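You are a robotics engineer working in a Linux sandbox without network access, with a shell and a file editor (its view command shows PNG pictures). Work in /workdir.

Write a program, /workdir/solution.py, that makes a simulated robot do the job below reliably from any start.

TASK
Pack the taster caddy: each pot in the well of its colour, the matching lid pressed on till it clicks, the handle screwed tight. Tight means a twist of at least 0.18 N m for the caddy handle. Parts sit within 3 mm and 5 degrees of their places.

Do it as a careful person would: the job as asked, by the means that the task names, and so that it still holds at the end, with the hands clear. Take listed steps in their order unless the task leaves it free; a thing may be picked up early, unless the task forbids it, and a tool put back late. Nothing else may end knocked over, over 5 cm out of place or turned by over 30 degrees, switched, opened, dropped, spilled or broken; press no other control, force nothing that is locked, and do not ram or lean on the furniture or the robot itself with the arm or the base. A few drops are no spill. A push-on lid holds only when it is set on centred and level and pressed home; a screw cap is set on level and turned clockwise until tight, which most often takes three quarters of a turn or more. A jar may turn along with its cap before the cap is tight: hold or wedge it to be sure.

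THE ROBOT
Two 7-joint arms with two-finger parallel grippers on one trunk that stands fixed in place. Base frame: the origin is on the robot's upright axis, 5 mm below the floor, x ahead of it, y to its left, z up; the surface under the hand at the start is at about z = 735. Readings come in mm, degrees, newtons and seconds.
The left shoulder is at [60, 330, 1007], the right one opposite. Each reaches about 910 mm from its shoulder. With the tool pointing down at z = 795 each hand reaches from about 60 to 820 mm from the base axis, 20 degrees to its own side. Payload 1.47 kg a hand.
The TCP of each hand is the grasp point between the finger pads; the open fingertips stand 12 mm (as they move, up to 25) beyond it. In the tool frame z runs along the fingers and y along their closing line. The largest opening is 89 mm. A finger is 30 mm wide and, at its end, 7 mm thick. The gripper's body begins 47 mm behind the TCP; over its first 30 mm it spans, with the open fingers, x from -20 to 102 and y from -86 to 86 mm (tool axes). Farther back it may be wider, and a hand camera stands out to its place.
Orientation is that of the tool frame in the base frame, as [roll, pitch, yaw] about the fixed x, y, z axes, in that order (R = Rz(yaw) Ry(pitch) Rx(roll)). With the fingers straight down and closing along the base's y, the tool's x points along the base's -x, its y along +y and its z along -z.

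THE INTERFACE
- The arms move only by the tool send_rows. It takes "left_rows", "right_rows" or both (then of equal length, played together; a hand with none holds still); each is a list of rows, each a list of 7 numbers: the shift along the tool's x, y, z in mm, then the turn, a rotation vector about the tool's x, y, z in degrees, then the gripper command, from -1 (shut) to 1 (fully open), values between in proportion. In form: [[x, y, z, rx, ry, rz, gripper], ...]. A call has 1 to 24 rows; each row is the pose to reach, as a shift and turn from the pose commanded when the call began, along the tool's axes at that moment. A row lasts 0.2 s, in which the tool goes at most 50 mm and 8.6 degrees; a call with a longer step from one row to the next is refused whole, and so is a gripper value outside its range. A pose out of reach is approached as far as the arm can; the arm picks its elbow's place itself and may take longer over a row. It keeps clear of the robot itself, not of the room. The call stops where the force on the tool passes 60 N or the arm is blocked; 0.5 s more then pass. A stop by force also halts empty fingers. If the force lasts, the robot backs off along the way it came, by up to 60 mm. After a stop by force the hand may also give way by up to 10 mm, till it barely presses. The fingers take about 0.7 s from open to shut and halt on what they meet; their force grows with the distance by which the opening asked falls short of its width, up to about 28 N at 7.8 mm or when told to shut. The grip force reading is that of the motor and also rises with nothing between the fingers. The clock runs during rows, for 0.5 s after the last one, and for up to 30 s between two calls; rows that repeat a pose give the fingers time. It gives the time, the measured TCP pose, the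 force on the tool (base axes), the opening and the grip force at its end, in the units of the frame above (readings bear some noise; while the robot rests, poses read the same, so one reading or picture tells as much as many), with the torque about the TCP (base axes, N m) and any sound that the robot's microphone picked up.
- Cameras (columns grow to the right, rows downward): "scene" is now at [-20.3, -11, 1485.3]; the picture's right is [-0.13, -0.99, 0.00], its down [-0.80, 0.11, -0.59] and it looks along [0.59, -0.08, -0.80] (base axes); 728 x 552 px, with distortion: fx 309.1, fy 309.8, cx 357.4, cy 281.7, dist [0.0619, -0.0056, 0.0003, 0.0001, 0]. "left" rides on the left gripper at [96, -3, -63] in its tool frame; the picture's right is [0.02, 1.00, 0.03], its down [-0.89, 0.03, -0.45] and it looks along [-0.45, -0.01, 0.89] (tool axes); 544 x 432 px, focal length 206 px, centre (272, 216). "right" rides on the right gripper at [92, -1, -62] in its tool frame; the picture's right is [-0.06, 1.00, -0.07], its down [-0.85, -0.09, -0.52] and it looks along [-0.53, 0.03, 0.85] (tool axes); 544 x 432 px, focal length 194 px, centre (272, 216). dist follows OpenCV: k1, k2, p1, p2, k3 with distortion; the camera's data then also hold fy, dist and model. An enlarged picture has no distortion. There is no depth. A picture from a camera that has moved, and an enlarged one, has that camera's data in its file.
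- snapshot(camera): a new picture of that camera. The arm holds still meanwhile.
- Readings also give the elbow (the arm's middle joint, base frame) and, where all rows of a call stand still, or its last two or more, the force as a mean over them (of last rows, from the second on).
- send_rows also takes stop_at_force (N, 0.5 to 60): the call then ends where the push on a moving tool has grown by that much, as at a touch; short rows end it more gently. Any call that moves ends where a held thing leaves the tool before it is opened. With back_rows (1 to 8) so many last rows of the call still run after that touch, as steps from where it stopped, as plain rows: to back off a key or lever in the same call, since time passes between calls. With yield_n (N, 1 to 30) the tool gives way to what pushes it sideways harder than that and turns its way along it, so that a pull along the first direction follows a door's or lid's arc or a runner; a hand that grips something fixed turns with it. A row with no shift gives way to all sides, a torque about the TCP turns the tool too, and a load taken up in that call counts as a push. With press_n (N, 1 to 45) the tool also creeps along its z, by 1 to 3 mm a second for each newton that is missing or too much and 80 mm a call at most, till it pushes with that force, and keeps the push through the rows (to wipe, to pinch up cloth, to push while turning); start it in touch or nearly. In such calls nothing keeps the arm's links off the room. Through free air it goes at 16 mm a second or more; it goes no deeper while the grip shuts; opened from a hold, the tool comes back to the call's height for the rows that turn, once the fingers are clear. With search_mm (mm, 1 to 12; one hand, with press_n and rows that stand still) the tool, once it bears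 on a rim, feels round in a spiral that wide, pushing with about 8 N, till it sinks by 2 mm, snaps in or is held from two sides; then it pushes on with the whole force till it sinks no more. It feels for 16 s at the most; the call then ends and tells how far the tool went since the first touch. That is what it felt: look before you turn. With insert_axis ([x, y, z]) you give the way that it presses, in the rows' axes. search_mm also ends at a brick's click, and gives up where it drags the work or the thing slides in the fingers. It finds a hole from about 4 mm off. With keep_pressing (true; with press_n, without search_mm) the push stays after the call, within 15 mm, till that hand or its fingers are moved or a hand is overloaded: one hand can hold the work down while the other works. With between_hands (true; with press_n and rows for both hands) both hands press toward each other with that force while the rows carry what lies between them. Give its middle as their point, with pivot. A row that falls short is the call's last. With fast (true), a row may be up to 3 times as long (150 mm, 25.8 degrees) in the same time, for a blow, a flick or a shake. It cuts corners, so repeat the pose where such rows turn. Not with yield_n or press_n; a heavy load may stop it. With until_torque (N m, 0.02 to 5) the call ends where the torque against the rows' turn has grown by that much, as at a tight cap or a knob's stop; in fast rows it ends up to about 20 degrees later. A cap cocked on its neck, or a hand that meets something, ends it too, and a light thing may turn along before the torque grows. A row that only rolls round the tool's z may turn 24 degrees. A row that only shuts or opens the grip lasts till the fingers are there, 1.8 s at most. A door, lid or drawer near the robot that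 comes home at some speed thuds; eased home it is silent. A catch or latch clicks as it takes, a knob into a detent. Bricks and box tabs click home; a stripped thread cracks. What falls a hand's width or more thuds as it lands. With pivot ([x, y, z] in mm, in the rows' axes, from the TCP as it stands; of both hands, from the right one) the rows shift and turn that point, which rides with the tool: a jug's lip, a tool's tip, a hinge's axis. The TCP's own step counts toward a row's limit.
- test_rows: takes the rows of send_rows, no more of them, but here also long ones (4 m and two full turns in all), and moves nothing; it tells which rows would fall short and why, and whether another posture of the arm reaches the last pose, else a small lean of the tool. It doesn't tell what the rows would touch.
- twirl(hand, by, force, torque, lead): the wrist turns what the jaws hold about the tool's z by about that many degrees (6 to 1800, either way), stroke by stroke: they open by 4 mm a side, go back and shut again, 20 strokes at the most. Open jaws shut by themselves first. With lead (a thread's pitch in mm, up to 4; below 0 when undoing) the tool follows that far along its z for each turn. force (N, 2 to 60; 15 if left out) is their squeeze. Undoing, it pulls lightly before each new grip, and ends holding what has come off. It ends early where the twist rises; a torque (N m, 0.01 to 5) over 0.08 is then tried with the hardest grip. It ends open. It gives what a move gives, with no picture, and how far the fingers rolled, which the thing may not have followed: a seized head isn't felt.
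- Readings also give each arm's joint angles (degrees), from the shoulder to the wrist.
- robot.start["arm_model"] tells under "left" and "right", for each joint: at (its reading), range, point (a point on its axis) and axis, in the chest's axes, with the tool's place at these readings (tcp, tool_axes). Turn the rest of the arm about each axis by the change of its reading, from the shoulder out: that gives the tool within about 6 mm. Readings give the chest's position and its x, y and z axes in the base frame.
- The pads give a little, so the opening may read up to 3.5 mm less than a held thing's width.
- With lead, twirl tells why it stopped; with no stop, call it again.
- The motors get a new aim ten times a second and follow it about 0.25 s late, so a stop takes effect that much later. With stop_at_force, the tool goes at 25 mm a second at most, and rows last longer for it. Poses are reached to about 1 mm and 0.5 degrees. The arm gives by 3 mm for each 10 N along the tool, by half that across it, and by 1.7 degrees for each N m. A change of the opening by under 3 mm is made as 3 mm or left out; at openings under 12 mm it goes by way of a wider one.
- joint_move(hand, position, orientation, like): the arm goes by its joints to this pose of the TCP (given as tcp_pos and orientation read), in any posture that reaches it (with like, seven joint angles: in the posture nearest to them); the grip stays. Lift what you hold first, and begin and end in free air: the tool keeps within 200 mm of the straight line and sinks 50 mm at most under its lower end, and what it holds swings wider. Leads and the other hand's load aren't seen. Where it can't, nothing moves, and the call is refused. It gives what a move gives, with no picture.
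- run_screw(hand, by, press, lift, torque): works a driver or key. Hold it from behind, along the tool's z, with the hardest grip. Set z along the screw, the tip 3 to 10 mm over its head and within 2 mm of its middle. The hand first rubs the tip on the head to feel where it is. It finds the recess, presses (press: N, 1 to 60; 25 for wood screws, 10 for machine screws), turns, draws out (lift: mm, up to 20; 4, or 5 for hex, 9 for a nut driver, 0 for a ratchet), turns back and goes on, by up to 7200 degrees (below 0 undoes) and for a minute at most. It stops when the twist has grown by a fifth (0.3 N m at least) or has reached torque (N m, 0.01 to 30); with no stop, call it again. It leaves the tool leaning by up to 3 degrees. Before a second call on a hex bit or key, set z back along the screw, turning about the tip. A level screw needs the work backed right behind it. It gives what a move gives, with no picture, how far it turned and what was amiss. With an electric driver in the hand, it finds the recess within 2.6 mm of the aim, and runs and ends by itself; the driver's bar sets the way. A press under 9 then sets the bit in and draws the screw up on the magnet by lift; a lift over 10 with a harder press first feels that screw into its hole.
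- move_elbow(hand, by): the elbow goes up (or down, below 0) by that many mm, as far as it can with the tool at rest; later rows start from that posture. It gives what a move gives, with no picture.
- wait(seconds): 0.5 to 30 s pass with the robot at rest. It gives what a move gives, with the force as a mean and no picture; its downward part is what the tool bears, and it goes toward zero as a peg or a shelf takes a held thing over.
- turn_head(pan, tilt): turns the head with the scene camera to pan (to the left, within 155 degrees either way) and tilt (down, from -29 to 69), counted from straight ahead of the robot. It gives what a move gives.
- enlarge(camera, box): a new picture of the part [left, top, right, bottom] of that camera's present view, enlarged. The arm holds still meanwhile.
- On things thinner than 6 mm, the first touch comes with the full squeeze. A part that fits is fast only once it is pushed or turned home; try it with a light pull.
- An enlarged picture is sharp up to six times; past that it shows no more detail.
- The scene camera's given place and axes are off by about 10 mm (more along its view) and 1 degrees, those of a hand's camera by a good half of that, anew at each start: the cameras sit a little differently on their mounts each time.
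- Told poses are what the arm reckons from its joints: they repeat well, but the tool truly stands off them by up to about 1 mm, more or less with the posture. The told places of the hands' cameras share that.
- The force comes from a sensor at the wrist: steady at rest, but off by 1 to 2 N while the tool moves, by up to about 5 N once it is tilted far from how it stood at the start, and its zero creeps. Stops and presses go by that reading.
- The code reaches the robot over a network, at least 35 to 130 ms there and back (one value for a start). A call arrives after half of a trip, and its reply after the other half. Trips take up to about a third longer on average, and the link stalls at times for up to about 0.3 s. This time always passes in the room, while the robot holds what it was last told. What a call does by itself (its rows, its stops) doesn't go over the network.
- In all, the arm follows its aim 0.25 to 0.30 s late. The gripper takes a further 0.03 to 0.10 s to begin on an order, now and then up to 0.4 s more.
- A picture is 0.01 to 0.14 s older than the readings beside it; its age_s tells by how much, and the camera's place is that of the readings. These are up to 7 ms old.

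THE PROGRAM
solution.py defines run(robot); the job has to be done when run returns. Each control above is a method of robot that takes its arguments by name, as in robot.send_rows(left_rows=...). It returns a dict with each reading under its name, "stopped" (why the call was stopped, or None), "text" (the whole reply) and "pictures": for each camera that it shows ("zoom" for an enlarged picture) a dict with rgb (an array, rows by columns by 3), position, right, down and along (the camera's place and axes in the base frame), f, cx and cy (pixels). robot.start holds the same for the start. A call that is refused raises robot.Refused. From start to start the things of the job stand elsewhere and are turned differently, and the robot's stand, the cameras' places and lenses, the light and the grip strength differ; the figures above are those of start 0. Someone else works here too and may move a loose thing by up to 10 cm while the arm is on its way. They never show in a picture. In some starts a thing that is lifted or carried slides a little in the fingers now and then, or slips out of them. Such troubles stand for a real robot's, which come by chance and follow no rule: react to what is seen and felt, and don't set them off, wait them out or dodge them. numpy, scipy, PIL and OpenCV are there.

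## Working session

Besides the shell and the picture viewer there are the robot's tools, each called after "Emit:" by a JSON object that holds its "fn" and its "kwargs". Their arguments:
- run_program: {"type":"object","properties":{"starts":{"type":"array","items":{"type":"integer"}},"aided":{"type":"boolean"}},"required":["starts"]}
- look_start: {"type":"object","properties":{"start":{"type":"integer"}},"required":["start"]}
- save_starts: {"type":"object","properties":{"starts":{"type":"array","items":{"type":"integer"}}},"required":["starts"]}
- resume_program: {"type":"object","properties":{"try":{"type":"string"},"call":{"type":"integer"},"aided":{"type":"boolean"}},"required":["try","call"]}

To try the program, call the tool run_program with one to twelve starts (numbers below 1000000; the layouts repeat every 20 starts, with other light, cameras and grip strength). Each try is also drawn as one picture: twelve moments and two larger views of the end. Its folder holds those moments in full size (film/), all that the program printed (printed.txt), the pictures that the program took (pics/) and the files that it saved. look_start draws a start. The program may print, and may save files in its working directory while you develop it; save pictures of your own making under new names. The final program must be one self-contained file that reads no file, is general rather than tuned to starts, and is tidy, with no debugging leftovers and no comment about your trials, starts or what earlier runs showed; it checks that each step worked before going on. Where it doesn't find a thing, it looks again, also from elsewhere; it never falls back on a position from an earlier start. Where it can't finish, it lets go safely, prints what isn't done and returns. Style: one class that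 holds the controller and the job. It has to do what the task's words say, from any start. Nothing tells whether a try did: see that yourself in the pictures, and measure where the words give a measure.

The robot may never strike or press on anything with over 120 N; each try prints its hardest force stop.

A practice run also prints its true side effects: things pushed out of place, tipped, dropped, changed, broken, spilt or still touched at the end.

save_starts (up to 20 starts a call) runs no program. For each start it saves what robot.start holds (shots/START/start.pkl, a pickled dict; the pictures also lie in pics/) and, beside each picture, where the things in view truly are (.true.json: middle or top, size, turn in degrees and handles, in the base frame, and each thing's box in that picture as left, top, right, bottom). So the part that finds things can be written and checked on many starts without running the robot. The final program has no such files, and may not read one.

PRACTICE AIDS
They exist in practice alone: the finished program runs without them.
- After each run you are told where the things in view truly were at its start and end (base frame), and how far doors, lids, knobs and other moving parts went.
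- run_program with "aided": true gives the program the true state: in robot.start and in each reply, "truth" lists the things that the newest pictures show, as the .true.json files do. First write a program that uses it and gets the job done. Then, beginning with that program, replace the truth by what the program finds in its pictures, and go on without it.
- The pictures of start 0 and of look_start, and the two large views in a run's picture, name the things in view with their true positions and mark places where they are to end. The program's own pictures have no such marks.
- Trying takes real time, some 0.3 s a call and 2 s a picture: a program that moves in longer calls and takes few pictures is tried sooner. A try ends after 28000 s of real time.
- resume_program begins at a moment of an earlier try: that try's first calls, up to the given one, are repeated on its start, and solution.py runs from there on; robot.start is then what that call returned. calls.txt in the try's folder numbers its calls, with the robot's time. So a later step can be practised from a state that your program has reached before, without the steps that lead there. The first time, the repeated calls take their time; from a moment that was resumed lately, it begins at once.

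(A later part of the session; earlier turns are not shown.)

```bash
cd /workdir && cat src/50_plan.py src/60_job.py
```

```text
    # ------------------------------------------------------------------ picking and placing

    def stances(self, hand, part, grip, lift):
        """The ways to have a grip round a part, best first, each with its merit and its margin."""
        options = []
        for spun in spins(part, grip):
            pose = holding(spun, grip)
            joints, ease = posture(hand, *pose)
            if ease > 0:
                ease = min(ease, posture(hand, *raised(pose, lift))[1] + 3)
                options += [SimpleNamespace(part=spun, pose=pose, roll=joints[6], ease=ease)] * bool(ease > 0)
        if not options:
            return []
        balls = np.vstack([hand_balls(grip.opening), hand_balls(grip.width)])
        things, ground = (gap.reshape(-1, 3).min(1) for gap in self.gaps(
            [raised(option.pose, by) for option in options for by in (0, 15, 35)], balls, name_of(part)))
        for option, gap, height in zip(options, things, ground):
            option.margin = min(gap - 1, 3 * height)
            option.merit = min(gap, 8) + min(gap, 20) / 6 + min(option.ease, 25) / 8 + 8 * min(option.margin, 0)
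            option.merit -= 20 * is_lying(part) * abs(option.pose[1][2, 1])
        return sorted(options, key=lambda option: -option.merit)

    def plan(self, part, goals, hands=SIDE):
        """The best hand, grip and stances for taking a part to one of some goals, or None."""
        plans, name = [], name_of(part)
        for hand, grip in product(hands, grips_for(part, all(map(is_upright, goals)))):
            if plans and 29 - grip.cost < max(plan.merit for plan in plans):
                continue
            picks = self.stances(hand, part, grip, 80)
            places = [stance for goal in goals if picks for stance in self.stances(hand, goal, grip, 60)]
            roll = self.state[hand + "_joint angles"][6]
            for pick, place in product(picks, places):
                effort = (abs(pick.roll - place.roll) / 90 + np.linalg.norm(place.part.place - part.place) / 120
                          + (1.5 if hand in self.parked else abs(pick.roll - roll) / 150))
                plans.append(SimpleNamespace(name=name, hand=hand, grip=grip, pick=pick, place=place, goals=goals,
                                             merit=pick.merit + place.merit - grip.cost - effort,
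                                             margin=min(pick.margin, place.margin)))
        return max(plans, key=lambda plan: plan.merit, default=None)

    def measure(self, plan, views, half):
        """Measure a plan's part and its near neighbours in close views. Gives a new plan, if there is one."""
        part = self.recognise(plan.hand, self.parts[plan.name], views, half)
        if not part:
            self.fallen[plan.name] = plan.pick.part.place
            raise RuntimeError(f"the {plan.name} isn't where it was seen")
        for other in self.beside(part):
            if name_of(other) not in self.packed and distance_to(other, hull(part)).min() < 30:
                self.recognise(plan.hand, other, views[:1], 9)
        plan = self.plan(part, plan.goals, [plan.hand])
        return plan if plan and plan.margin > -4 else None

    def hover(self, plan):
        """The pose from which the hand comes down round a part."""
        place, axes = plan.pick.pose
        top = max(self.level + SAFE_HEIGHT, hull(plan.pick.part)[:, 2].max() + 24)
        way = across(UP, axes[:, 1])
        return place + way * (top - lowest(plan.pick.pose, hand_balls(plan.grip.opening))) / way[2], axes

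    def pick_up(self, plan):
        """Look at a part from two sides and grip it. Gives the plan as it was carried out."""
        hand, roll = plan.hand, plan.pick.roll
        aside = (65, 110, 45, 150)[self.misses[plan.name] % 4]
        self.misses[plan.name] += 1
        views = [self.look_from(hand, plan.pick.part, 55, roll - aside * np.sign(roll + 0.1), 200)]
        rough = self.measure(plan, views, 30)
        if rough:
            self.bring(hand, self.hover(rough))
            self.set_opening(hand, rough.grip.opening)
        part = self.parts[plan.name]
        views.append(self.look(hand, [part], 20) if rough else self.look_from(hand, part, 20, roll, 200))
        plan = self.measure(plan, views, 9)
        if not plan:
            raise RuntimeError(f"the fingers can't get at the {name_of(part)}")
        part = in_frame(plan.pick.part, self.close_on(plan))
        self.held = moved(part, place=part.place * [1, 0, 1], hand=hand, grip=plan.grip)
        del self.misses[plan.name]
        return plan

    def close_on(self, plan):
        """Come down round a thing and grip it. Gives the tool's pose before the fingers shut."""
        hand, grip, pose = plan.hand, plan.grip, plan.pick.pose
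        here, hover = self.pose(hand), self.hover(plan)
        if angle(here[1][:, 2], hover[1][:, 2]) > 25 or np.linalg.norm(here[0] - hover[0]) > 40:
            self.bring(hand, hover)
        self.opening[hand] = grip.opening
        self.move(hand, hover, within=1.5)
        self.tare = np.array(self.state[hand + "_wrist_force"])
        for _ in range(2):
            touched = self.feel(hand, pose, force=4.5, step=5)
            if touched or np.linalg.norm(self.pose(hand)[0] - pose[0]) < 0.8:
                break
        reached = self.pose(hand)
        if np.linalg.norm(reached[0] - pose[0]) > 3:
            raise RuntimeError(f"the fingers met something on their way to the {plan.name}")
        self.set_opening(hand, grip.shut)
        self.note(self.robot.wait(seconds=0.5))
        if not self.is_gripping(hand, grip):
            self.set_opening(hand, grip.opening)
            raise RuntimeError(f"the fingers didn't close on the {plan.name}")
        return reached

    def aim(self, goal):
        """The tool's pose, near its present turn, that has the part at a goal, as it is held now."""
        held, axes = self.held, self.pose(self.held.hand)[1]
        stances = self.stances(held.hand, goal, moved(held.grip, axes=held.axes.T, anchor=held.place, height=0), 25)
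        if not stances or stances[0].margin < -4:
            raise RuntimeError(f"the {name_of(held)} has slid too far in the fingers")
        return max(stances, key=lambda stance: stance.merit - turn_between(axes, stance.pose[1]) / 8).pose

    def line_up(self, plan, above):
        """Bring the held part over its seat, by looking at it and at the caddy in the same picture."""
        hand = plan.hand
        self.carry(raised(plan.place.pose, above + 12))
        for _ in range(4):
            part = from_frame(self.held, self.pose(hand))
            view = self.look(hand, [part, self.caddy], 8)
            self.check_hold(view)
            self.see_caddy(hand, view)
            pose, here = raised(self.aim(self.seat(part)), above), self.pose(hand)
            off = pose[0] - here[0]
            if np.linalg.norm(off[:2]) > 8 or turn_between(here[1], pose[1]) > 8:
                self.carry(raised(pose, 12))
                continue
            self.move(hand, pose, step=10, within=0.6)
            if -off[2] < 20:
                return raised(pose, -above)
        raise RuntimeError(f"the {plan.name} doesn't stay over its seat")

    def release(self):
        """Take the load off the held part and open the fingers."""
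        held, hand = self.held, self.held.hand
        self.parts[name_of(held)] = from_frame(held, self.pose(hand))
        self.unload(hand)
        self.held = None
        if is_lying(self.parts[name_of(held)]):
            self.set_opening(hand, held.grip.width + 4)
            self.note(self.robot.wait(seconds=2))
        self.set_opening(hand, held.grip.opening)

    def unload(self, hand):
        """Ease off a downward push, till the hand barely presses."""
        for _ in range(4):
            push = self.state[hand + "_wrist_force"][2] - self.tare[2]
            if push < 4:
                break
            self.send(hand, [raised(self.pose(hand), 0.3 * (push - 2))])

    def set_down(self, goal, pose):
        """Put the held part down at a goal, with the tool in about the given pose."""
        hand = self.held.hand
        self.carry(raised(pose, 20))
        self.check_hold(self.look(hand, [from_frame(self.held, self.pose(hand))], 15))
        self.tare = np.array(self.state[hand + "_wrist_force"])
        pose = self.aim(goal)
        if turn_between(self.pose(hand)[1], pose[1]) > 8:
            self.carry(raised(pose, 20))
        self.move(hand, raised(pose, max(self.pose(hand)[0][2] - pose[0][2], 15)))
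        if self.feel(hand, raised(pose, 8), force=4.5, step=5) or not self.feel(hand, raised(pose, -12), step=1):
            raise RuntimeError(f"there is no room to put down the {name_of(goal)}")
        self.release()
        self.rise(hand)

    def free_places(self, part, lying):
        """A few ways for a part to stand or lie on a board, well away from its edges and from other things."""
        spots = (grid(260, 440, 20) + [*self.caddy.place[:2], self.level + 20]).reshape(-1, 3)
        room = np.minimum(self.room(spots, name_of(part)), inside_boards(self.boards, spots) + 10)
        reach = np.min([np.linalg.norm(spots - shoulder, axis=1) for shoulder in SHOULDER.values()], axis=0)
        merit = room.clip(None, 100) - np.abs(reach - 560) / 8 - np.linalg.norm(spots - part.place, axis=1) / 20
        chosen = []
        for k in np.argsort(-merit):
            if room[k] > (66 if lying else 40) and all(np.linalg.norm(spots[k] - spot) > 70 for spot in chosen):
                chosen.append(spots[k])
        rest = resting(part, self.level + BOARD_THICKNESS, SHAPES[part.kind]["lying"] if lying else 0)
        return [moved(rest, place=np.r_[spot[:2], rest.place[2]], axes=turn(UP, yaw) @ rest.axes)
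                for spot in chosen[:5] for yaw in (range(0, 360, 20) if lying else [0])]

    # ------------------------------------------------------------------ the job

    def is_seated(self, part):
        """Whether a part is in its seat, fastened or not."""
        off = part.place - self.seat(part).place
        return np.linalg.norm(off[:2]) < 4 and abs(off[2]) < 7 and angle(part.axes[:, 2], UP) < 6

    def lower_into(self, plan, depth, proud=0.0):
        """Set the held part into its seat. It has to sink by a depth past the first touch, and then stands proud."""
        hand = plan.hand
        for attempt in range(3):
            pose = raised(self.line_up(plan, proud + depth + 6), proud)
            self.tare = np.array(self.state[hand + "_wrist_force"])
            self.feel(hand, raised(pose, -5), step=1.2)
            if self.pose(hand)[0][2] > pose[0][2] + depth / 2 and attempt:
                self.send(hand, [self.pose(hand)] * 6, press_n=8, search_mm=4, insert_axis=(-pose[1][2]).tolist())
            if self.pose(hand)[0][2] < pose[0][2] + depth / 2:
                self.press(hand, 8)
                return
            self.move(hand, raised(self.pose(hand), 15), step=5, within=4)
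        raise RuntimeError(f"the {plan.name} doesn't go into its seat")

    def pack_pot(self, plan):
        """Put a pot into its well, and see that it stands there."""
        plan = self.pick_up(plan)
        hand, pot = plan.hand, plan.pick.part
        if self.is_seated(pot):
            return self.release()
        self.lower_into(plan, WELL_DEPTH * pot.scale)
        self.release()
        self.rise(hand)
        view = self.look(hand, [self.seat(pot), self.caddy], 8)
        self.follow_caddy([view], list(self.parts.values()))
        if not self.check_well(pot, view):
            raise RuntimeError(f"the {plan.name} doesn't stand in its well")

    def touch_top(self, hand, part):
        """Set the fingertips on a part in its seat. Gives by how much it stands too high."""
        seated = self.seat(part)
        pose = self.poise(hand, seated.place + SHAPES[part.kind]["half"] * part.scale * UP, 16)
        if not self.feel(hand, raised(pose, -5), step=1.5):
            raise RuntimeError(f"the {name_of(part)} isn't felt in its seat")
        return self.pose(hand)[0][2] - pose[0][2]

    def pack_lid(self, plan):
        """Set a lid on its pot, and press it on with the fingertips, no harder than it needs."""
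        plan = self.pick_up(plan)
        hand, pose = plan.hand, self.line_up(plan, 15)
        self.sounds, self.tare = [], np.array(self.state[hand + "_wrist_force"])
        if not self.feel(hand, raised(pose, -7), step=1.0):
            pot = name_of(moved(plan.pick.part, kind="pot"))
            self.packed.discard(pot)
            self.fallen[pot] = pose[0]
            raise RuntimeError(f"the {plan.name} met no pot")
        self.press(hand, 7)
        self.release()
        self.fallen[plan.name] = pose[0]
        if self.touch_top(hand, plan.place.part) > 5:
            self.press(hand, 10)
        for force in LID_PUSHES:
            self.press(hand, force)
            if self.clicked():
                break
        self.unload(hand)
        self.rise(hand)
        if self.clicked():
            self.silent.discard(plan.name)
        elif plan.name not in self.silent:
            self.silent.add(plan.name)
            raise RuntimeError(f"the {plan.name} didn't click")

    def clicked(self):
        return any("snap" in sound or "click" in sound for sound in self.sounds)

    def pack_handle(self, plan):
        """Set the handle on its stud, unless it is there already, and screw it tight."""
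        plan = self.pick_up(plan)
        hand, handle = plan.hand, plan.pick.part
        if not self.is_seated(handle):
            self.lower_into(plan, (STUD_HEIGHT - THREAD_LENGTH) * handle.scale, THREAD_LENGTH * handle.scale)
        self.unload(hand)
        self.held, self.parts["handle"] = None, self.seat(handle)
        self.fallen["handle"] = self.caddy.place
        for snug in SNUG_TWISTS:
            self.spin_on(hand, snug)
            twist = self.tighten(hand)
            if twist >= TIGHT:
                break
        self.set_opening(hand, plan.grip.opening)
        high = self.touch_top(hand, handle)
        self.rise(hand)
        if twist < TIGHT or high > 2.8:
            raise RuntimeError("the handle didn't come tight")

    def spin_on(self, hand, twist):
        """Run the handle down its thread until it meets a twist that is too light to turn the caddy."""
        for _ in range(5):
            if self.note(self.robot.twirl(hand=hand, by=720, force=25, lead=THREAD_PITCH, torque=twist))["stopped"]:
                break
        self.opening[hand] = self.state[hand + "_width"]

    def tighten(self, hand):
        """Turn the handle on by degrees, pressing down so that the caddy stays, till the twist is firm
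        or falls off again. Gives the twist reached."""
        idle = self.note(self.robot.wait(seconds=0.5))[hand + "_ft_torque"][2]
        self.set_opening(hand, 0)
        self.press(hand, STEADYING_PUSH)
        twists = [0]
        while twists[-1] < FIRM and len(twists) < 41 and max(twists) < max(TIGHT, twists[-1]) + 0.05:
            place, axes = self.pose(hand)
            place += 0.12 * across(self.state[hand + "_wrist_force"] - self.tare, UP)
            self.send(hand, [(place, axes @ turn(UP, 0.6 * k)) for k in (1, 2, 2)], press_n=STEADYING_PUSH)
            twists.append(self.state[hand + "_ft_torque"][2] - idle)
        self.unload(hand)
        return max(twists)

    def stand_up(self, part):
        """Put a part down upright where it can be packed from; or, as a first step, lay it where that can be done."""
        goals = [goal for goal in self.free_places(part, lying=False) if self.plan(goal, [self.seat(part)])]
        plan = self.plan(part, goals)
        if not is_upright(part) and (not plan or plan.margin < 2 or plan.pick.ease < 8):
            plan = plan if plan and name_of(part) in self.laid else self.plan_to_lay(part) or plan
        hemmed = not plan or plan.margin < 2 * self.misses[name_of(part)]
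        if hemmed and is_lying(part) and part.kind != "lid" and part.place[2] < self.level + 40:
            side = unit(np.cross(part.axes[:, 2], UP))
            gains = [self.access(moved(part, place=part.place + by * side)) - self.access(part) for by in (24, -24)]
            if max(gains) > 3:
                return self.roll_clear(part, side * np.sign(gains[0] - gains[1] + 1e-6))
        self.shift(part, plan)

    def access(self, part):
        """How well the fingers can get round a lying part."""
        return max((stance.merit - grip.cost for hand, grip in product(SIDE, grips_for(part, False))
                    for stance in self.stances(hand, part, grip, 80)), default=-1000 - part.place[0])

    def roll_clear(self, part, way):
        """Roll a lying pot or handle under the fingertips, away from what hems it in."""
        hand = nearer_hand(part.place)
        views = [self.look_from(hand, part, 45, *stance) for stance in INSPECTION_STANCES[:2]]
        found = self.recognise(hand, part, views, 24)
        if not found:
            self.fallen[name_of(part)] = part.place
            raise RuntimeError(f"the {name_of(part)} isn't where it was seen")
        shape = SHAPES[part.kind]
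        crest = found.place + part.scale * (shape["crest"] * found.axes[:, 2] + shape["radius"] * UP)
        pose = self.poise(hand, crest + 2 * way, 12, bearing(way) + np.array([0, 180]))
        self.tare = np.array(self.state[hand + "_wrist_force"])
        if self.feel(hand, raised(pose, -6), step=1.2) and self.pose(hand)[0][2] < pose[0][2] + 4:
            place, axes = self.pose(hand)
            self.send(hand, [(place + by * way, axes) for by in np.arange(-4, 42, 2).clip(0, 34)],
                      press_n=5, insert_axis=(-axes[2]).tolist())
            self.parts[name_of(part)] = moved(found, place=found.place + 17 * way)
        self.move(hand, raised(self.pose(hand), 5), step=1)
        self.rise(hand)

    def plan_to_lay(self, part):
        """A plan for laying a part where it is easily stood up."""
        goals = self.free_places(part, lying=True)
        eases = [max((min(stance.ease, 40) + min(stance.margin, 8)
                      for hand, grip in product(SIDE, grips_for(goal, True)[::2])
                      for stance in self.stances(hand, goal, grip, 80)), default=-50) for goal in goals]
        for lack in (12, 25, 40):
            plan = self.plan(part, [goal for goal, ease in zip(goals, eases) if ease > max(max(eases) - lack, 4)])
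            if plan:
                return plan

    def shift(self, part, plan):
        """Take a part to a free place."""
        if not plan:
            raise RuntimeError(f"the {name_of(part)} is out of reach")
        plan = self.pick_up(plan)
        self.set_down(plan.place.part, plan.place.pose)
        self.laid = {plan.name} if is_lying(plan.place.part) else set()

    def caddy_shift(self):
        """The least slide, clear of boards and loose parts, that has the handle's seat well within reach."""
        caddy, handle = self.caddy, self.seat(kit(self.caddy)[-1])
        above = holding(handle, grips_for(handle, True)[0])[0] + 66 * UP
        rim = outline(moved(caddy, place=np.r_[caddy.place[:2], self.level + 10]), None, 12)[0]
        loose = [part for name, part in self.parts.items() if name not in self.packed]

        def gap(shift):
            points = np.vstack([rim + k * shift for k in (0.3, 0.6, 1)])
            return min([4, -inside_boards(self.boards, points).max()] + [distance_to(p, points).min() for p in loose])

        def ease(shift):
            return max(posture(hand, above + shift, pointing_down(180))[1] for hand in SIDE)

        def merit(shift):
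            length = np.linalg.norm(shift)
            return min(ease(shift), 12) - length / 4 - 8 * (length > 0) - 4 * (length > 42) + 5 * gap(shift)

        return max(grid(130, 70, 7)[:19].reshape(-1, 3), key=merit) if ease(0 * UP) < 4 else 0 * UP

    def draw_in(self, shift):
        """Slide the caddy over the table by its stud."""
        plan = self.plan(self.caddy, [self.caddy])
        if not plan:
            raise RuntimeError("the caddy is out of reach")
        hand, before = plan.hand, self.caddy.place
        self.bring(hand, self.hover(plan))
        self.see_caddy(hand, self.look(hand, [self.caddy], 8))
        plan = self.plan(self.caddy, [self.caddy], [hand])
        if not plan or np.linalg.norm(self.caddy.place - before) > 8:
            raise RuntimeError("the caddy has moved")
        place, axes = self.close_on(plan)
        self.feel(hand, (place + shift, axes), force=15, step=3)
        self.set_opening(hand, plan.grip.opening)
        self.caddy = moved(self.caddy, place=self.caddy.place + across(self.pose(hand)[0] - place, UP))
        self.rise(hand)
        self.set_opening(hand, FULL_OPENING)
        self.see_caddy(hand, self.look(hand, [self.caddy], 20))

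    def next_step(self):
        """Pack the easiest of the parts whose turn it is (pots, then lids, then the handle), or make that possible."""
        due = [part for part in kit(self.caddy) if name_of(part) not in self.packed]
        parts = [self.parts[name_of(part)] for part in due if part.kind == due[0].kind and name_of(part) in self.parts]
        if not parts:
            raise RuntimeError(f"the {name_of(due[0])} can't be found")
        shift = self.caddy_shift()
        if shift.any() and self.misses["caddy"] < MOST_REPEATS - 1:
            self.misses["caddy"] += 1
            return self.draw_in(shift)
        on_caddy = [part for part in parts if distance_to(self.caddy, np.r_[part.place[:2], self.level]) < 0]
        parts = on_caddy or parts
        plans = [self.plan(part, [self.seat(part)]) for part in parts if is_upright(part)]
        plan = max(filter(None, plans), default=None, key=lambda plan: plan.merit + (
            plan.place.part.place - self.caddy.place) @ unit(self.caddy.place - plan.pick.part.place) / 20)
        if not plan:
            return self.stand_up(parts[0])
        handle = self.parts.get("handle")
        if handle and plan.name != "handle" and distance_to(handle, hull(plan.pick.part)).min() < 8:
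            clearing = self.plan_to_lay(handle)
            if clearing:
                return self.shift(handle, clearing)
        {"pot": self.pack_pot, "lid": self.pack_lid, "handle": self.pack_handle}[due[0].kind](plan)
        self.parts[plan.name] = moved(self.seat(plan.pick.part), measured=True)
        self.packed.add(plan.name)
        self.fallen.pop(plan.name, None)

    def let_go(self):
        """Put down what a hand still holds: at a free place, or failing that where it is."""
        if self.held:
            part = from_frame(self.held, self.pose(self.held.hand))
            self.fallen[name_of(part)] = part.place
            for goal in self.free_places(part, lying=not is_upright(part)):
                with suppress(RuntimeError):
                    if self.held:
                        self.set_down(goal, self.aim(goal))
        if self.held:
            self.feel(self.held.hand, raised(self.pose(self.held.hand), -100), step=4)
            self.release()

    def run(self):
        names = [f"{colour} {kind}" if colour else kind for kind, colour in PARTS]
        failures = RuntimeError, ValueError, LookupError, cv2.error, self.robot.Refused
        troubles, surveyed = Counter(), False
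        for _ in range(MOST_STEPS):
            if len(self.packed) == len(names) or MOST_REPEATS in troubles.values():
                break
            try:
                if not surveyed:
                    self.let_go()
                    self.survey(None if "scene" in self.camera_error else self.get_bearings())
                    surveyed = True
                self.next_step()
            except failures as trouble:
                print(f"Looking again: {trouble}.")
                troubles[str(trouble)] += 1
                surveyed = False
        for finish in (self.let_go, lambda: self.park(SIDE)):
            with suppress(*failures):
                finish()
        left = [name for name in names if name not in self.packed - self.silent]
        print("Not done: " + ", ".join(left) + "." if left else "The caddy is packed.")


def run(robot):
    CaddyPacker(robot).run()
```

```bash
cd /workdir && cat src/20_vision.py src/21_find.py
```

```text
def make_view(rgb, eye, axes, f, centre):
    """A picture with its pinhole camera. screens are cylinders, such as fingers, that block the sight."""
    log = np.log(rgb + 25)
    return SimpleNamespace(rgb=rgb, tone=1.6 * log - log.mean(2, keepdims=True), fields={}, screens=[], f=f,
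                           eye=np.array(eye, float), axes=axes, size=np.array(rgb.shape[1::-1]), centre=centre)


def picture_view(picture):
    u, _, v = np.linalg.svd(np.array([picture["right"], picture["down"], picture["along"]]).T)
    return make_view(cv2.GaussianBlur(picture["rgb"].astype(np.float32), (0, 0), 0.8), picture["position"],
                     u @ v, picture["f"], np.array([picture["cx"], picture["cy"]]) - 0.5)


def plan_view(views, level):
    """Joins views from one eye into one that looks straight down, a pixel to a mm at the given level."""
    eye = views[0].eye
    x, y = np.meshgrid(np.arange(*WORK_X), np.arange(*WORK_Y), indexing="ij")
    points = np.dstack([x, y, np.full(x.shape, level)])
    rgb = np.zeros(points.shape, np.float32)
    for view in views:
        pixels = project(view, points)
        rgb = np.where(framed(view, pixels)[..., None], sample(view.rgb, pixels), rgb)
    axes = np.array([[0.0, 1, 0], [1, 0, 0], [0, 0, -1]])
    return make_view(rgb, eye, axes, eye[2] - level, np.array([eye[1] - WORK_Y[0], eye[0] - WORK_X[0]]))


def cylinders(item, grown, which="opaque"):
    """The opaque or the solid cylinders of a part."""
    s, axis = item.scale, item.axes[:, 2]
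    return [(item.place + axis * s * (low + high) / 2, axis, s * (high - low) / 2 + grown, s * radius + grown)
            for low, high, radius in SHAPES[item.kind][which]]


def in_sight(points, view, others):
    """Which points lie in a picture, not hidden by the fingers or by other parts."""
    seen = framed(view, project(view, points))
    for screen in view.screens + [c for other in others for c in cylinders(other, 1.0)]:
        seen &= ~hidden(points, view.eye, screen)
    return seen


def outline(item, view, spacing, others=None):
    """The points and tangents of a thing's edges that face a camera; given other parts, only those in sight."""
    if item.kind == "caddy":
        curves = [segment(a * CADDY_HALF, b * CADDY_HALF, spacing) for a, b in zip(CORNERS, np.roll(CORNERS, 1, 0))]
        ring, tangents = circle(0, RING_OUTER, spacing)
        curves += [(ring + WELL_PITCH * corner, tangents) for corner in CORNERS]
    else:
        shape, eye = SHAPES[item.kind], (view.eye - item.place) @ item.axes / item.scale
        curves = [circle(height, radius, spacing) for height, radius in shape["circles"]]
        for (h0, r0), (h1, r1) in shape["sides"]:
            graze = (r0 + (r1 - r0) * (eye[2] - h0) / (h1 - h0)) / np.hypot(*eye[:2])
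            for side in (-1, 1) if abs(graze) < 0.95 else ():
                out = heading(bearing(eye) + side * np.degrees(np.arccos(graze)))
                curves.append(segment(r0 * out + h0 * UP, r1 * out + h1 * UP, spacing))
    points = np.vstack([c[0] for c in curves]) @ item.axes.T * item.scale + item.place
    tangents = np.vstack([c[1] for c in curves]) @ item.axes.T
    seen = np.ones(len(points), bool) if others is None else in_sight(points, view, others)
    for screen in cylinders(item, -0.4) if item.kind in SHAPES else ():
        seen &= ~hidden(points, view.eye, screen)
    return points[seen], tangents[seen]


def match(item, views, shifts=np.zeros((1, 3)), slack=0.3, others=None):
    """How well a thing's outline lies on edges, give or take slack mm, at each of some shifts."""
    total, count, spacing = np.zeros(len(shifts)), 0, np.clip(4 * slack, 2, 8)
    for view in views:
        points, tangents = outline(item, view, spacing, others)
        if len(points) < 8:
            continue
        wanted = doubled(normals(view, points, tangents))
        field = edge_field(view, slack * view.f / abs((item.place - view.eye) @ view.axes[:, 2]))
        local, steps = ((v @ view.axes).astype(np.float32) for v in (points - view.eye, shifts))
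        for i in range(0, len(shifts), 2000):
            x, y, z = (steps[i:i + 2000, None, k] + local[:, k] for k in range(3))
            zoom, (cx, cy) = np.float32(view.f) / np.maximum(z, 1), np.float32(view.centre)
            found = cv2.remap(field, x * zoom + cx, y * zoom + cy, cv2.INTER_LINEAR)
            agreement = found[..., 0] * wanted[:, 0] + found[..., 1] * wanted[:, 1]
            total[i:i + 2000] += agreement.clip(-0.3, 1).sum(1)
        count += len(points)
    return total / max(count, LEAST_OUTLINE / spacing)


def fit(item, views, spans, freedom, others=(), prior=None):
    """Pull a thing's outline onto the nearest edges, searching the given spans (mm) in turn.

    freedom holds the expected errors, zero for fixed, of the shift (3) and turn (3) in the axes of
    the prior and, to calibrate, of the size in percent and the camera's shift (3) and turn (3).
    Gives the fitted thing, with its score and with the camera's error."""
    prior = prior or item
    sigma = np.r_[freedom, np.zeros(13 - len(freedom))]
    free = np.flatnonzero(sigma)
    x = np.r_[(item.place - prior.place) @ prior.axes,
              Rotation.from_matrix(prior.axes.T @ item.axes).as_rotvec(degrees=True), np.zeros(7)]

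    def posed(x):
        return moved(item, place=prior.place + prior.axes @ x[:3], axes=prior.axes @ turn(x[3:6]),
                     scale=item.scale * (1 + x[6] / 100))

    def misses(x, pairs):
        at = posed(x)
        return np.concatenate([
            ((project(corrected(view, x[7:]), at.place + local @ at.axes.T * at.scale) - edge) * normal).sum(1) * pixel
            for view, local, edge, normal, pixel in pairs])

    for span in spans:
        at, pairs, weights = posed(x), [], []
        for view in views:
            seen_from = corrected(view, x[7:])
            points, tangents = outline(at, seen_from, 2.0, others)
            if len(points) < 8:
                continue
            pixel = (at.place - view.eye) @ view.axes[:, 2] / view.f
            edge, normal, weight = nearest_edges(seen_from, points, tangents, max(span / pixel, 1.5))
            pairs.append((view, (points - at.place) @ at.axes / at.scale, edge, normal, pixel))
            weights.append(weight)
        for _ in range(3 if pairs else 0):
            miss = misses(x, pairs)
            slopes = np.array([misses(x + 0.01 * np.eye(13)[k], pairs) - miss for k in free]).T * 100
            weight = np.concatenate(weights) / (1 + (3 * miss / span) ** 2)
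            x[free] -= np.linalg.solve(slopes.T @ (slopes * weight[:, None]) + np.diag(sigma[free] ** -2.0),
                                       slopes.T @ (weight * miss) + x[free] / sigma[free] ** 2)
    score = match(posed(x), [corrected(view, x[7:]) for view in views], others=others)[0]
    return moved(posed(x), score=score, camera_error=x[7:])


def best_first(items):
    return sorted(items, key=lambda item: -item.score)


def peaks(guesses, views, half, step, keep, others=None):
    """The best matches of some guesses, each slid about by up to half (x, y)."""
    found = []
    shifts = grid(*half, step)
    for guess in guesses:
        score = match(guess, views, shifts.reshape(-1, 3), 0.5 * step, others).reshape(shifts.shape[:2])
        tops = np.argwhere(score >= cv2.dilate(score, np.ones((5, 5))))
        for i, j in tops[np.argsort(-score[tuple(tops.T)])[:keep]]:
            found.append(moved(guess, place=guess.place + shifts[i, j], score=score[i, j]))
    return best_first(found)[:keep]


LID_FACE = np.vstack([circle(5, radius, 4)[0] for radius in (7, 14, 21)])


def chroma(rgb):
    """Colour without brightness: the logarithms of red over green and of green over blue."""
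    return -np.diff(np.log(rgb + 0.12 * rgb.max(-1, keepdims=True) + 1), axis=-1)


def chromas_at(item, local, view, others=()):
    """The chromas at those of a thing's points that are in sight."""
    points = item.place + item.scale * local @ item.axes.T
    return chroma(sample(view.rgb, project(view, points)[None])[0])[in_sight(points, view, others)]


def read_rings(caddy, views):
    """Which corner of the caddy has which colour, and how these colours and wood look in the views."""
    def seen(local):
        return np.median(np.vstack([chromas_at(caddy, local, view) for view in views]), axis=0)

    ring = circle(0, (RING_INNER + RING_OUTER) / 2, 3)[0]
    rings = np.array([seen(ring + WELL_PITCH * corner) for corner in CORNERS])
    order = min(permutations(COLOURS), key=lambda names: np.linalg.norm(rings - [COLOURS[n] for n in names]))
    palette = dict(zip(order, rings), wood=seen(circle(0, 22, 3)[0]))
    palette["grey"] = palette["cream"] - 1.6 * np.array(COLOURS["cream"])
    return dict(zip(order, CORNERS)), palette


def coloured_patches(item, view):
    """Points where a part has its colour: a pot's label and crackers, a lid's face and wall, the handle's shaft."""
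    front = bearing((view.eye - item.place) @ item.axes)
    wall = SHAPES[item.kind]["radius"] * np.array([heading(front + yaw) for yaw in range(-50, 51, 5)])
    return {"pot": [np.vstack([wall - 6 * UP, wall + 9 * UP, circle(12, 10, 3)[0]])],
            "lid": [LID_FACE, wall + 2 * UP],
            "handle": [segment(-40 * UP, 45 * UP, 2)[0]]}[item.kind]


def likeness(item, views, palette, others=()):
    """From 0 to 1, how much a part shows its colour. Crackers are paler, and a lid's face may glare."""
    shades = list(palette.items())
    if item.kind == "pot":
        shades = [(name, tint) for name, tint in shades if name != "wood"]
        shades += [(name, (tint + palette["grey"]) / 2) for name, tint in shades]
    names, tints = map(np.array, zip(*shades))
    found = [[chromas_at(item, patch, view, others) for patch in coloured_patches(item, view)] for view in views]
    seen = [names[np.linalg.norm(np.vstack(patch)[:, None] - tints, axis=2).argmin(1)] for patch in zip(*found)]

    def share(patch, *wanted):
        return min(np.isin(patch, wanted).sum() / max(0.65 * len(patch), 8), 1.0)

    if item.kind == "lid":
        glaring = share(seen[0], item.colour, "cream", "grey", "wood")
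        return max(share(seen[0], item.colour), glaring * share(seen[1], item.colour))
    return share(seen[0], item.colour) if item.kind == "pot" else share(seen[0], "wood", "cream")


def plainness(lid, views, others):
    """From 0 to 1, how free of edges a lid's face is."""
    points = lid.place + lid.scale * LID_FACE @ lid.axes.T
    strength = np.concatenate([np.linalg.norm(sample(edge_field(view, 0), project(view, points)[None])[0], axis=1)
                               [in_sight(points, view, others)] for view in views])
    return min((strength < 0.4).sum() / max(0.8 * len(strength), 8), 1.0)


def rated(item, views, palette, others=()):
    """A fitted part with a rating of about 1 where its shape and colour are as they should be."""
    looks = likeness(item, views, palette, others) * (plainness(item, views, others) if item.kind == "lid" else 1)
    return moved(item, rating=looks * item.score / SHAPES[item.kind]["score"])


def exposure(item, views):
    """From 0 to 1, how much of itself a part turns to the cameras: end on or edge on, it tells little."""
    shape = SHAPES[item.kind]
    end, side = unit(np.array([np.pi * shape["radius"], 4 * shape["half"]]))
    slants = np.radians([angle(view.eye - item.place, item.axes[:, 2]) for view in views])
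    return min((end * np.abs(np.cos(slants)) + side * np.sin(slants)).max() / 0.85, 1.0)


def find_caddy(views, level):
    """The likeliest caddy on a table of about that level."""
    guesses = [thing("caddy", (560, 0, level + CADDY_HEIGHT), scale, turn(UP, yaw))
               for scale in (0.88, 0.94, 1.0, 1.06, 1.12) for yaw in range(0, 90, 6)]
    return best_first([fit(guess, views, (8, 5, 3, 2), (30, 30, 0, 0, 0, 20, 10))
                       for guess in peaks(guesses, views, (290, 460), 7, 12)])[0]


def find_leaflet(plan, level, caddy):
    """The foot of the leaflet that stands behind the caddy: the long line past which all is brighter."""
    red = np.log(cv2.GaussianBlur(plan.rgb[..., 0], (0, 0), 1.5) + 10)
    found = []
    for yaw in np.arange(-40, 41, 1.5):
        points = [*caddy.place[:2], level] + (grid(170, 480, 3) + [270, 0, 0]) @ turn(UP, yaw).T
        tone = sample(red, project(plan, points))
        step = cv2.blur((tone[3:] - tone[:-3]).clip(-0.15, 0.15), (int(2 * LEAFLET_HALF / 3), 1))
        step -= np.linspace(0, 0.1, len(step))[:, None]
        i, j = np.unravel_index(step.argmax(), step.shape)
        found.append(moved(thing("leaflet", points[i + 2, j], 1, turn(UP, yaw)), score=step[i, j]))
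    return best_first(found)[0]


def kit(caddy):
    """A caddy's parts, in the order in which they are packed. Each knows the level of the table."""
    return [moved(thing(kind, caddy.place, caddy.scale, colour=colour), level=hull(caddy)[:, 2].min())
            for kind, colour in PARTS]


def resting(part, level, tilt):
    """A part at some tilt, with its lowest point on a surface at some level."""
    part = moved(part, place=np.zeros(3), axes=turn(LEFT, tilt))
    return moved(part, place=(level - hull(part)[:, 2].min()) * UP)


def attitudes(item, spread):
    """A part leaning in all directions by up to spread degrees from how it is, or from lying end for end."""
    step = SHAPES[item.kind]["step"]
    leans = {lean for k in range(0, spread + 1, step) for lean in (k, 180 - k if spread < 90 and is_lying(item) else k)}
    return [moved(item, axes=item.axes @ leaning(yaw, lean)) for lean in sorted(leans) for yaw in bearings(lean, step)]


def bearings(tilt, step):
    """The directions to lean in, so that axes of some tilt come about step degrees apart."""
    return np.linspace(0, 360, int(360 * np.sin(np.radians(tilt)) / step) + 1, endpoint=False)


def unexplained(view, known):
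    """A view without the edges and colours that some parts, or the caddy's rings, account for."""
    covered = np.zeros(view.rgb.shape[:2], np.uint8)
    for item in known:
        if item.kind == "caddy":
            rings = [circle(0, radius, 6)[0] + WELL_PITCH * corner
                     for corner in CORNERS for radius in (RING_INNER, RING_OUTER)]
            cv2.fillPoly(covered, [project(view, item.place + item.scale * ring @ item.axes.T).round().astype(np.int32)
                                   for ring in rings], 1)
        else:
            cv2.fillConvexPoly(covered, silhouette(item, view), 1)
    covered = cv2.dilate(covered, np.ones((5, 5)))[..., None]
    return moved(view, rgb=np.where(covered, np.float32([0, 0, 255]), view.rgb),
                 fields={0: edge_field(view, 0) * (1 - covered)})


def silhouette(item, view):
    return cv2.convexHull(project(view, hull(item)).clip(-9000, 9000).astype(np.int32))


def refit(item, views, others, rise):
    """A part fitted from near by, its height being known to about rise mm. Sunk into the table, it scores less."""
    found = fit(item, views, (4, 2.5, 1.5, 1.0, 1.0), (*1 / np.hypot(item.axes[2] / rise, 1 / 30), 15, 15, 0), others)
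    sunk = max(item.level - 3 - hull(found)[:, 2].min(), 0)
    return moved(found, score=found.score / (1 + (sunk / 10) ** 2))


def pin_down(item, views, half, others=(), spread=16, rise=4.0):
    """Fits of a part, best first, within half mm (level) and about rise mm (up or down) of a rough idea of it."""
    guesses = [moved(guess, place=guess.place + up * UP) for guess in attitudes(item, spread)
               for up in (np.arange(-rise, rise + 1, 4) if views[1:] else [0])]
    guesses = peaks(guesses, views, (half, half), *((3.0, 6) if spread < 30 else (4.0, 16)), others)
    return sorted([refit(guess, views, others, rise) for guess in [item] + guesses],
                  key=lambda found: item.measured * np.linalg.norm(found.place - item.place) / 300 - found.score)


def shows_hollow(lid, view, others):
    """Whether the face of a lid that a camera sees has a rim and a dark wall, as its underside has."""
    height = 5.3 * np.sign((view.eye - lid.place) @ lid.axes[:, 2])
    rims, tones = [], {}
    for radius in (8, 22, 23, 24, 25):
        points, tangents = (v @ lid.axes.T for v in circle(height, radius, 2))
        points = lid.place + lid.scale * points
        pixels, seen = project(view, points)[None], in_sight(points, view, others)
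        rims += list((sample(edge_field(view, 1), pixels)[0] * doubled(normals(view, points, tangents))).sum(1)[seen])
        tones[radius] = np.median(np.log(sample(view.rgb, pixels)[0].max(1) + 5)[seen | ~seen.any()])
    return np.mean([0, *rims]) + (tones[8] - tones[23]) / 2 > 0.16


def oriented(item, views, others):
    """A fitted part or the same turned over, whichever the views show."""
    axis, over = item.axes[:, 2], turned_over(item)
    if item.kind == "lid":
        view = max(views, key=lambda view: abs(unit(view.eye - item.place) @ axis))
        right = shows_hollow(item, view, others) == ((view.eye - item.place) @ axis < 0)
        return item if right else refit(over, views, others, 4)
    fits = [refit(moved(over, place=item.place + by * axis), views, others, 4) for by in (0, 3.7)]
    return max([item, *fits], key=lambda fitted: fitted.score + 0.01 * fitted.axes[2, 2])


def fallen_part(guess, views, palette, others, caddy):
    """The best fit of a part that rests in any attitude near a guessed place."""
    bare = [unexplained(view, [caddy, *others]) for view in views]
    fits = pin_down(guess, bare, 32, others, 180 if guess.kind == "handle" else 96, 24.0) + [guess]
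    found = surest_first([rated(refit(fitted, views, others, 24), views, palette, others) for fitted in fits])[0]
    return rated(oriented(found, views, others), views, palette, others)


def core(item):
    """Points along the middle of a part."""
    reach = max(SHAPES[item.kind]["half"] - SHAPES[item.kind]["radius"], 0) * item.scale
    return item.place + np.outer([-reach, 0, reach], item.axes[:, 2])


def distance_to(item, points):
    """How far points are from a part or the caddy; below 0 inside it."""
    local = (points - item.place) @ item.axes / item.scale
    if item.kind == "caddy":
        sides = [np.abs(local + CADDY_HEIGHT * UP) - [CADDY_HALF, CADDY_HALF, CADDY_HEIGHT]]
        solids = [(0, STUD_HEIGHT, STUD_RADIUS)]
    else:
        sides, solids = [], SHAPES[item.kind]["solid"]
    sides += [np.stack([np.hypot(local[..., 0], local[..., 1]) - radius,
                        np.maximum(low - local[..., 2], local[..., 2] - high)], -1) for low, high, radius in solids]
    return item.scale * np.min([np.linalg.norm(d.clip(0), axis=-1) + d.max(-1).clip(None, 0) for d in sides], axis=0)


def clashes(item, other, view):
    """Whether two parts that seem found are in truth one and the same."""
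    return any(distance_to(b, core(a)).min() < 4 or hidden(a.place[None], view.eye, cylinders(b, 0, "solid")[0])[0]
               for a, b in permutations((item, other)))


def rough_places(part, level, tilt, view, spots):
    """Where round some spots a view might show a part that rests at a level and tilt, turned any way."""
    part = resting(part, level, tilt)
    turns = [turn(UP, yaw) @ part.axes for yaw in bearings(tilt, SHAPES[part.kind]["step"])]
    return [guess for spot in spots for guess in peaks(
        [moved(part, place=np.r_[spot[:2], part.place[2]], axes=axes) for axes in turns], [view], (104, 104), 4, 10)]


def spread_out(items, apart, count):
    """The first few of some things that aren't close to an earlier one."""
    kept = []
    for item in items:
        if len(kept) < count and all(np.linalg.norm(item.place - other.place) > apart for other in kept):
            kept.append(item)
    return kept


def sightings(part, guesses, count, view, palette, known):
    """A part fitted and rated at the likeliest few of some rough places."""
    tinted = [moved(guess, colour=part.colour) for guess in guesses]
    tinted.sort(key=lambda guess: -guess.score * (0.5 + likeness(guess, [view], palette)) * exposure(guess, [view]))
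    found = [rated(pin_down(guess, [view], 16, known, rise=1.0)[0], [view], palette, known)
             for guess in spread_out(tinted, 16, count)]
    return [moved(item, rating=item.rating * exposure(item, [view])) for item in found]


def surest_first(items):
    return sorted(items, key=lambda item: -item.rating)
```

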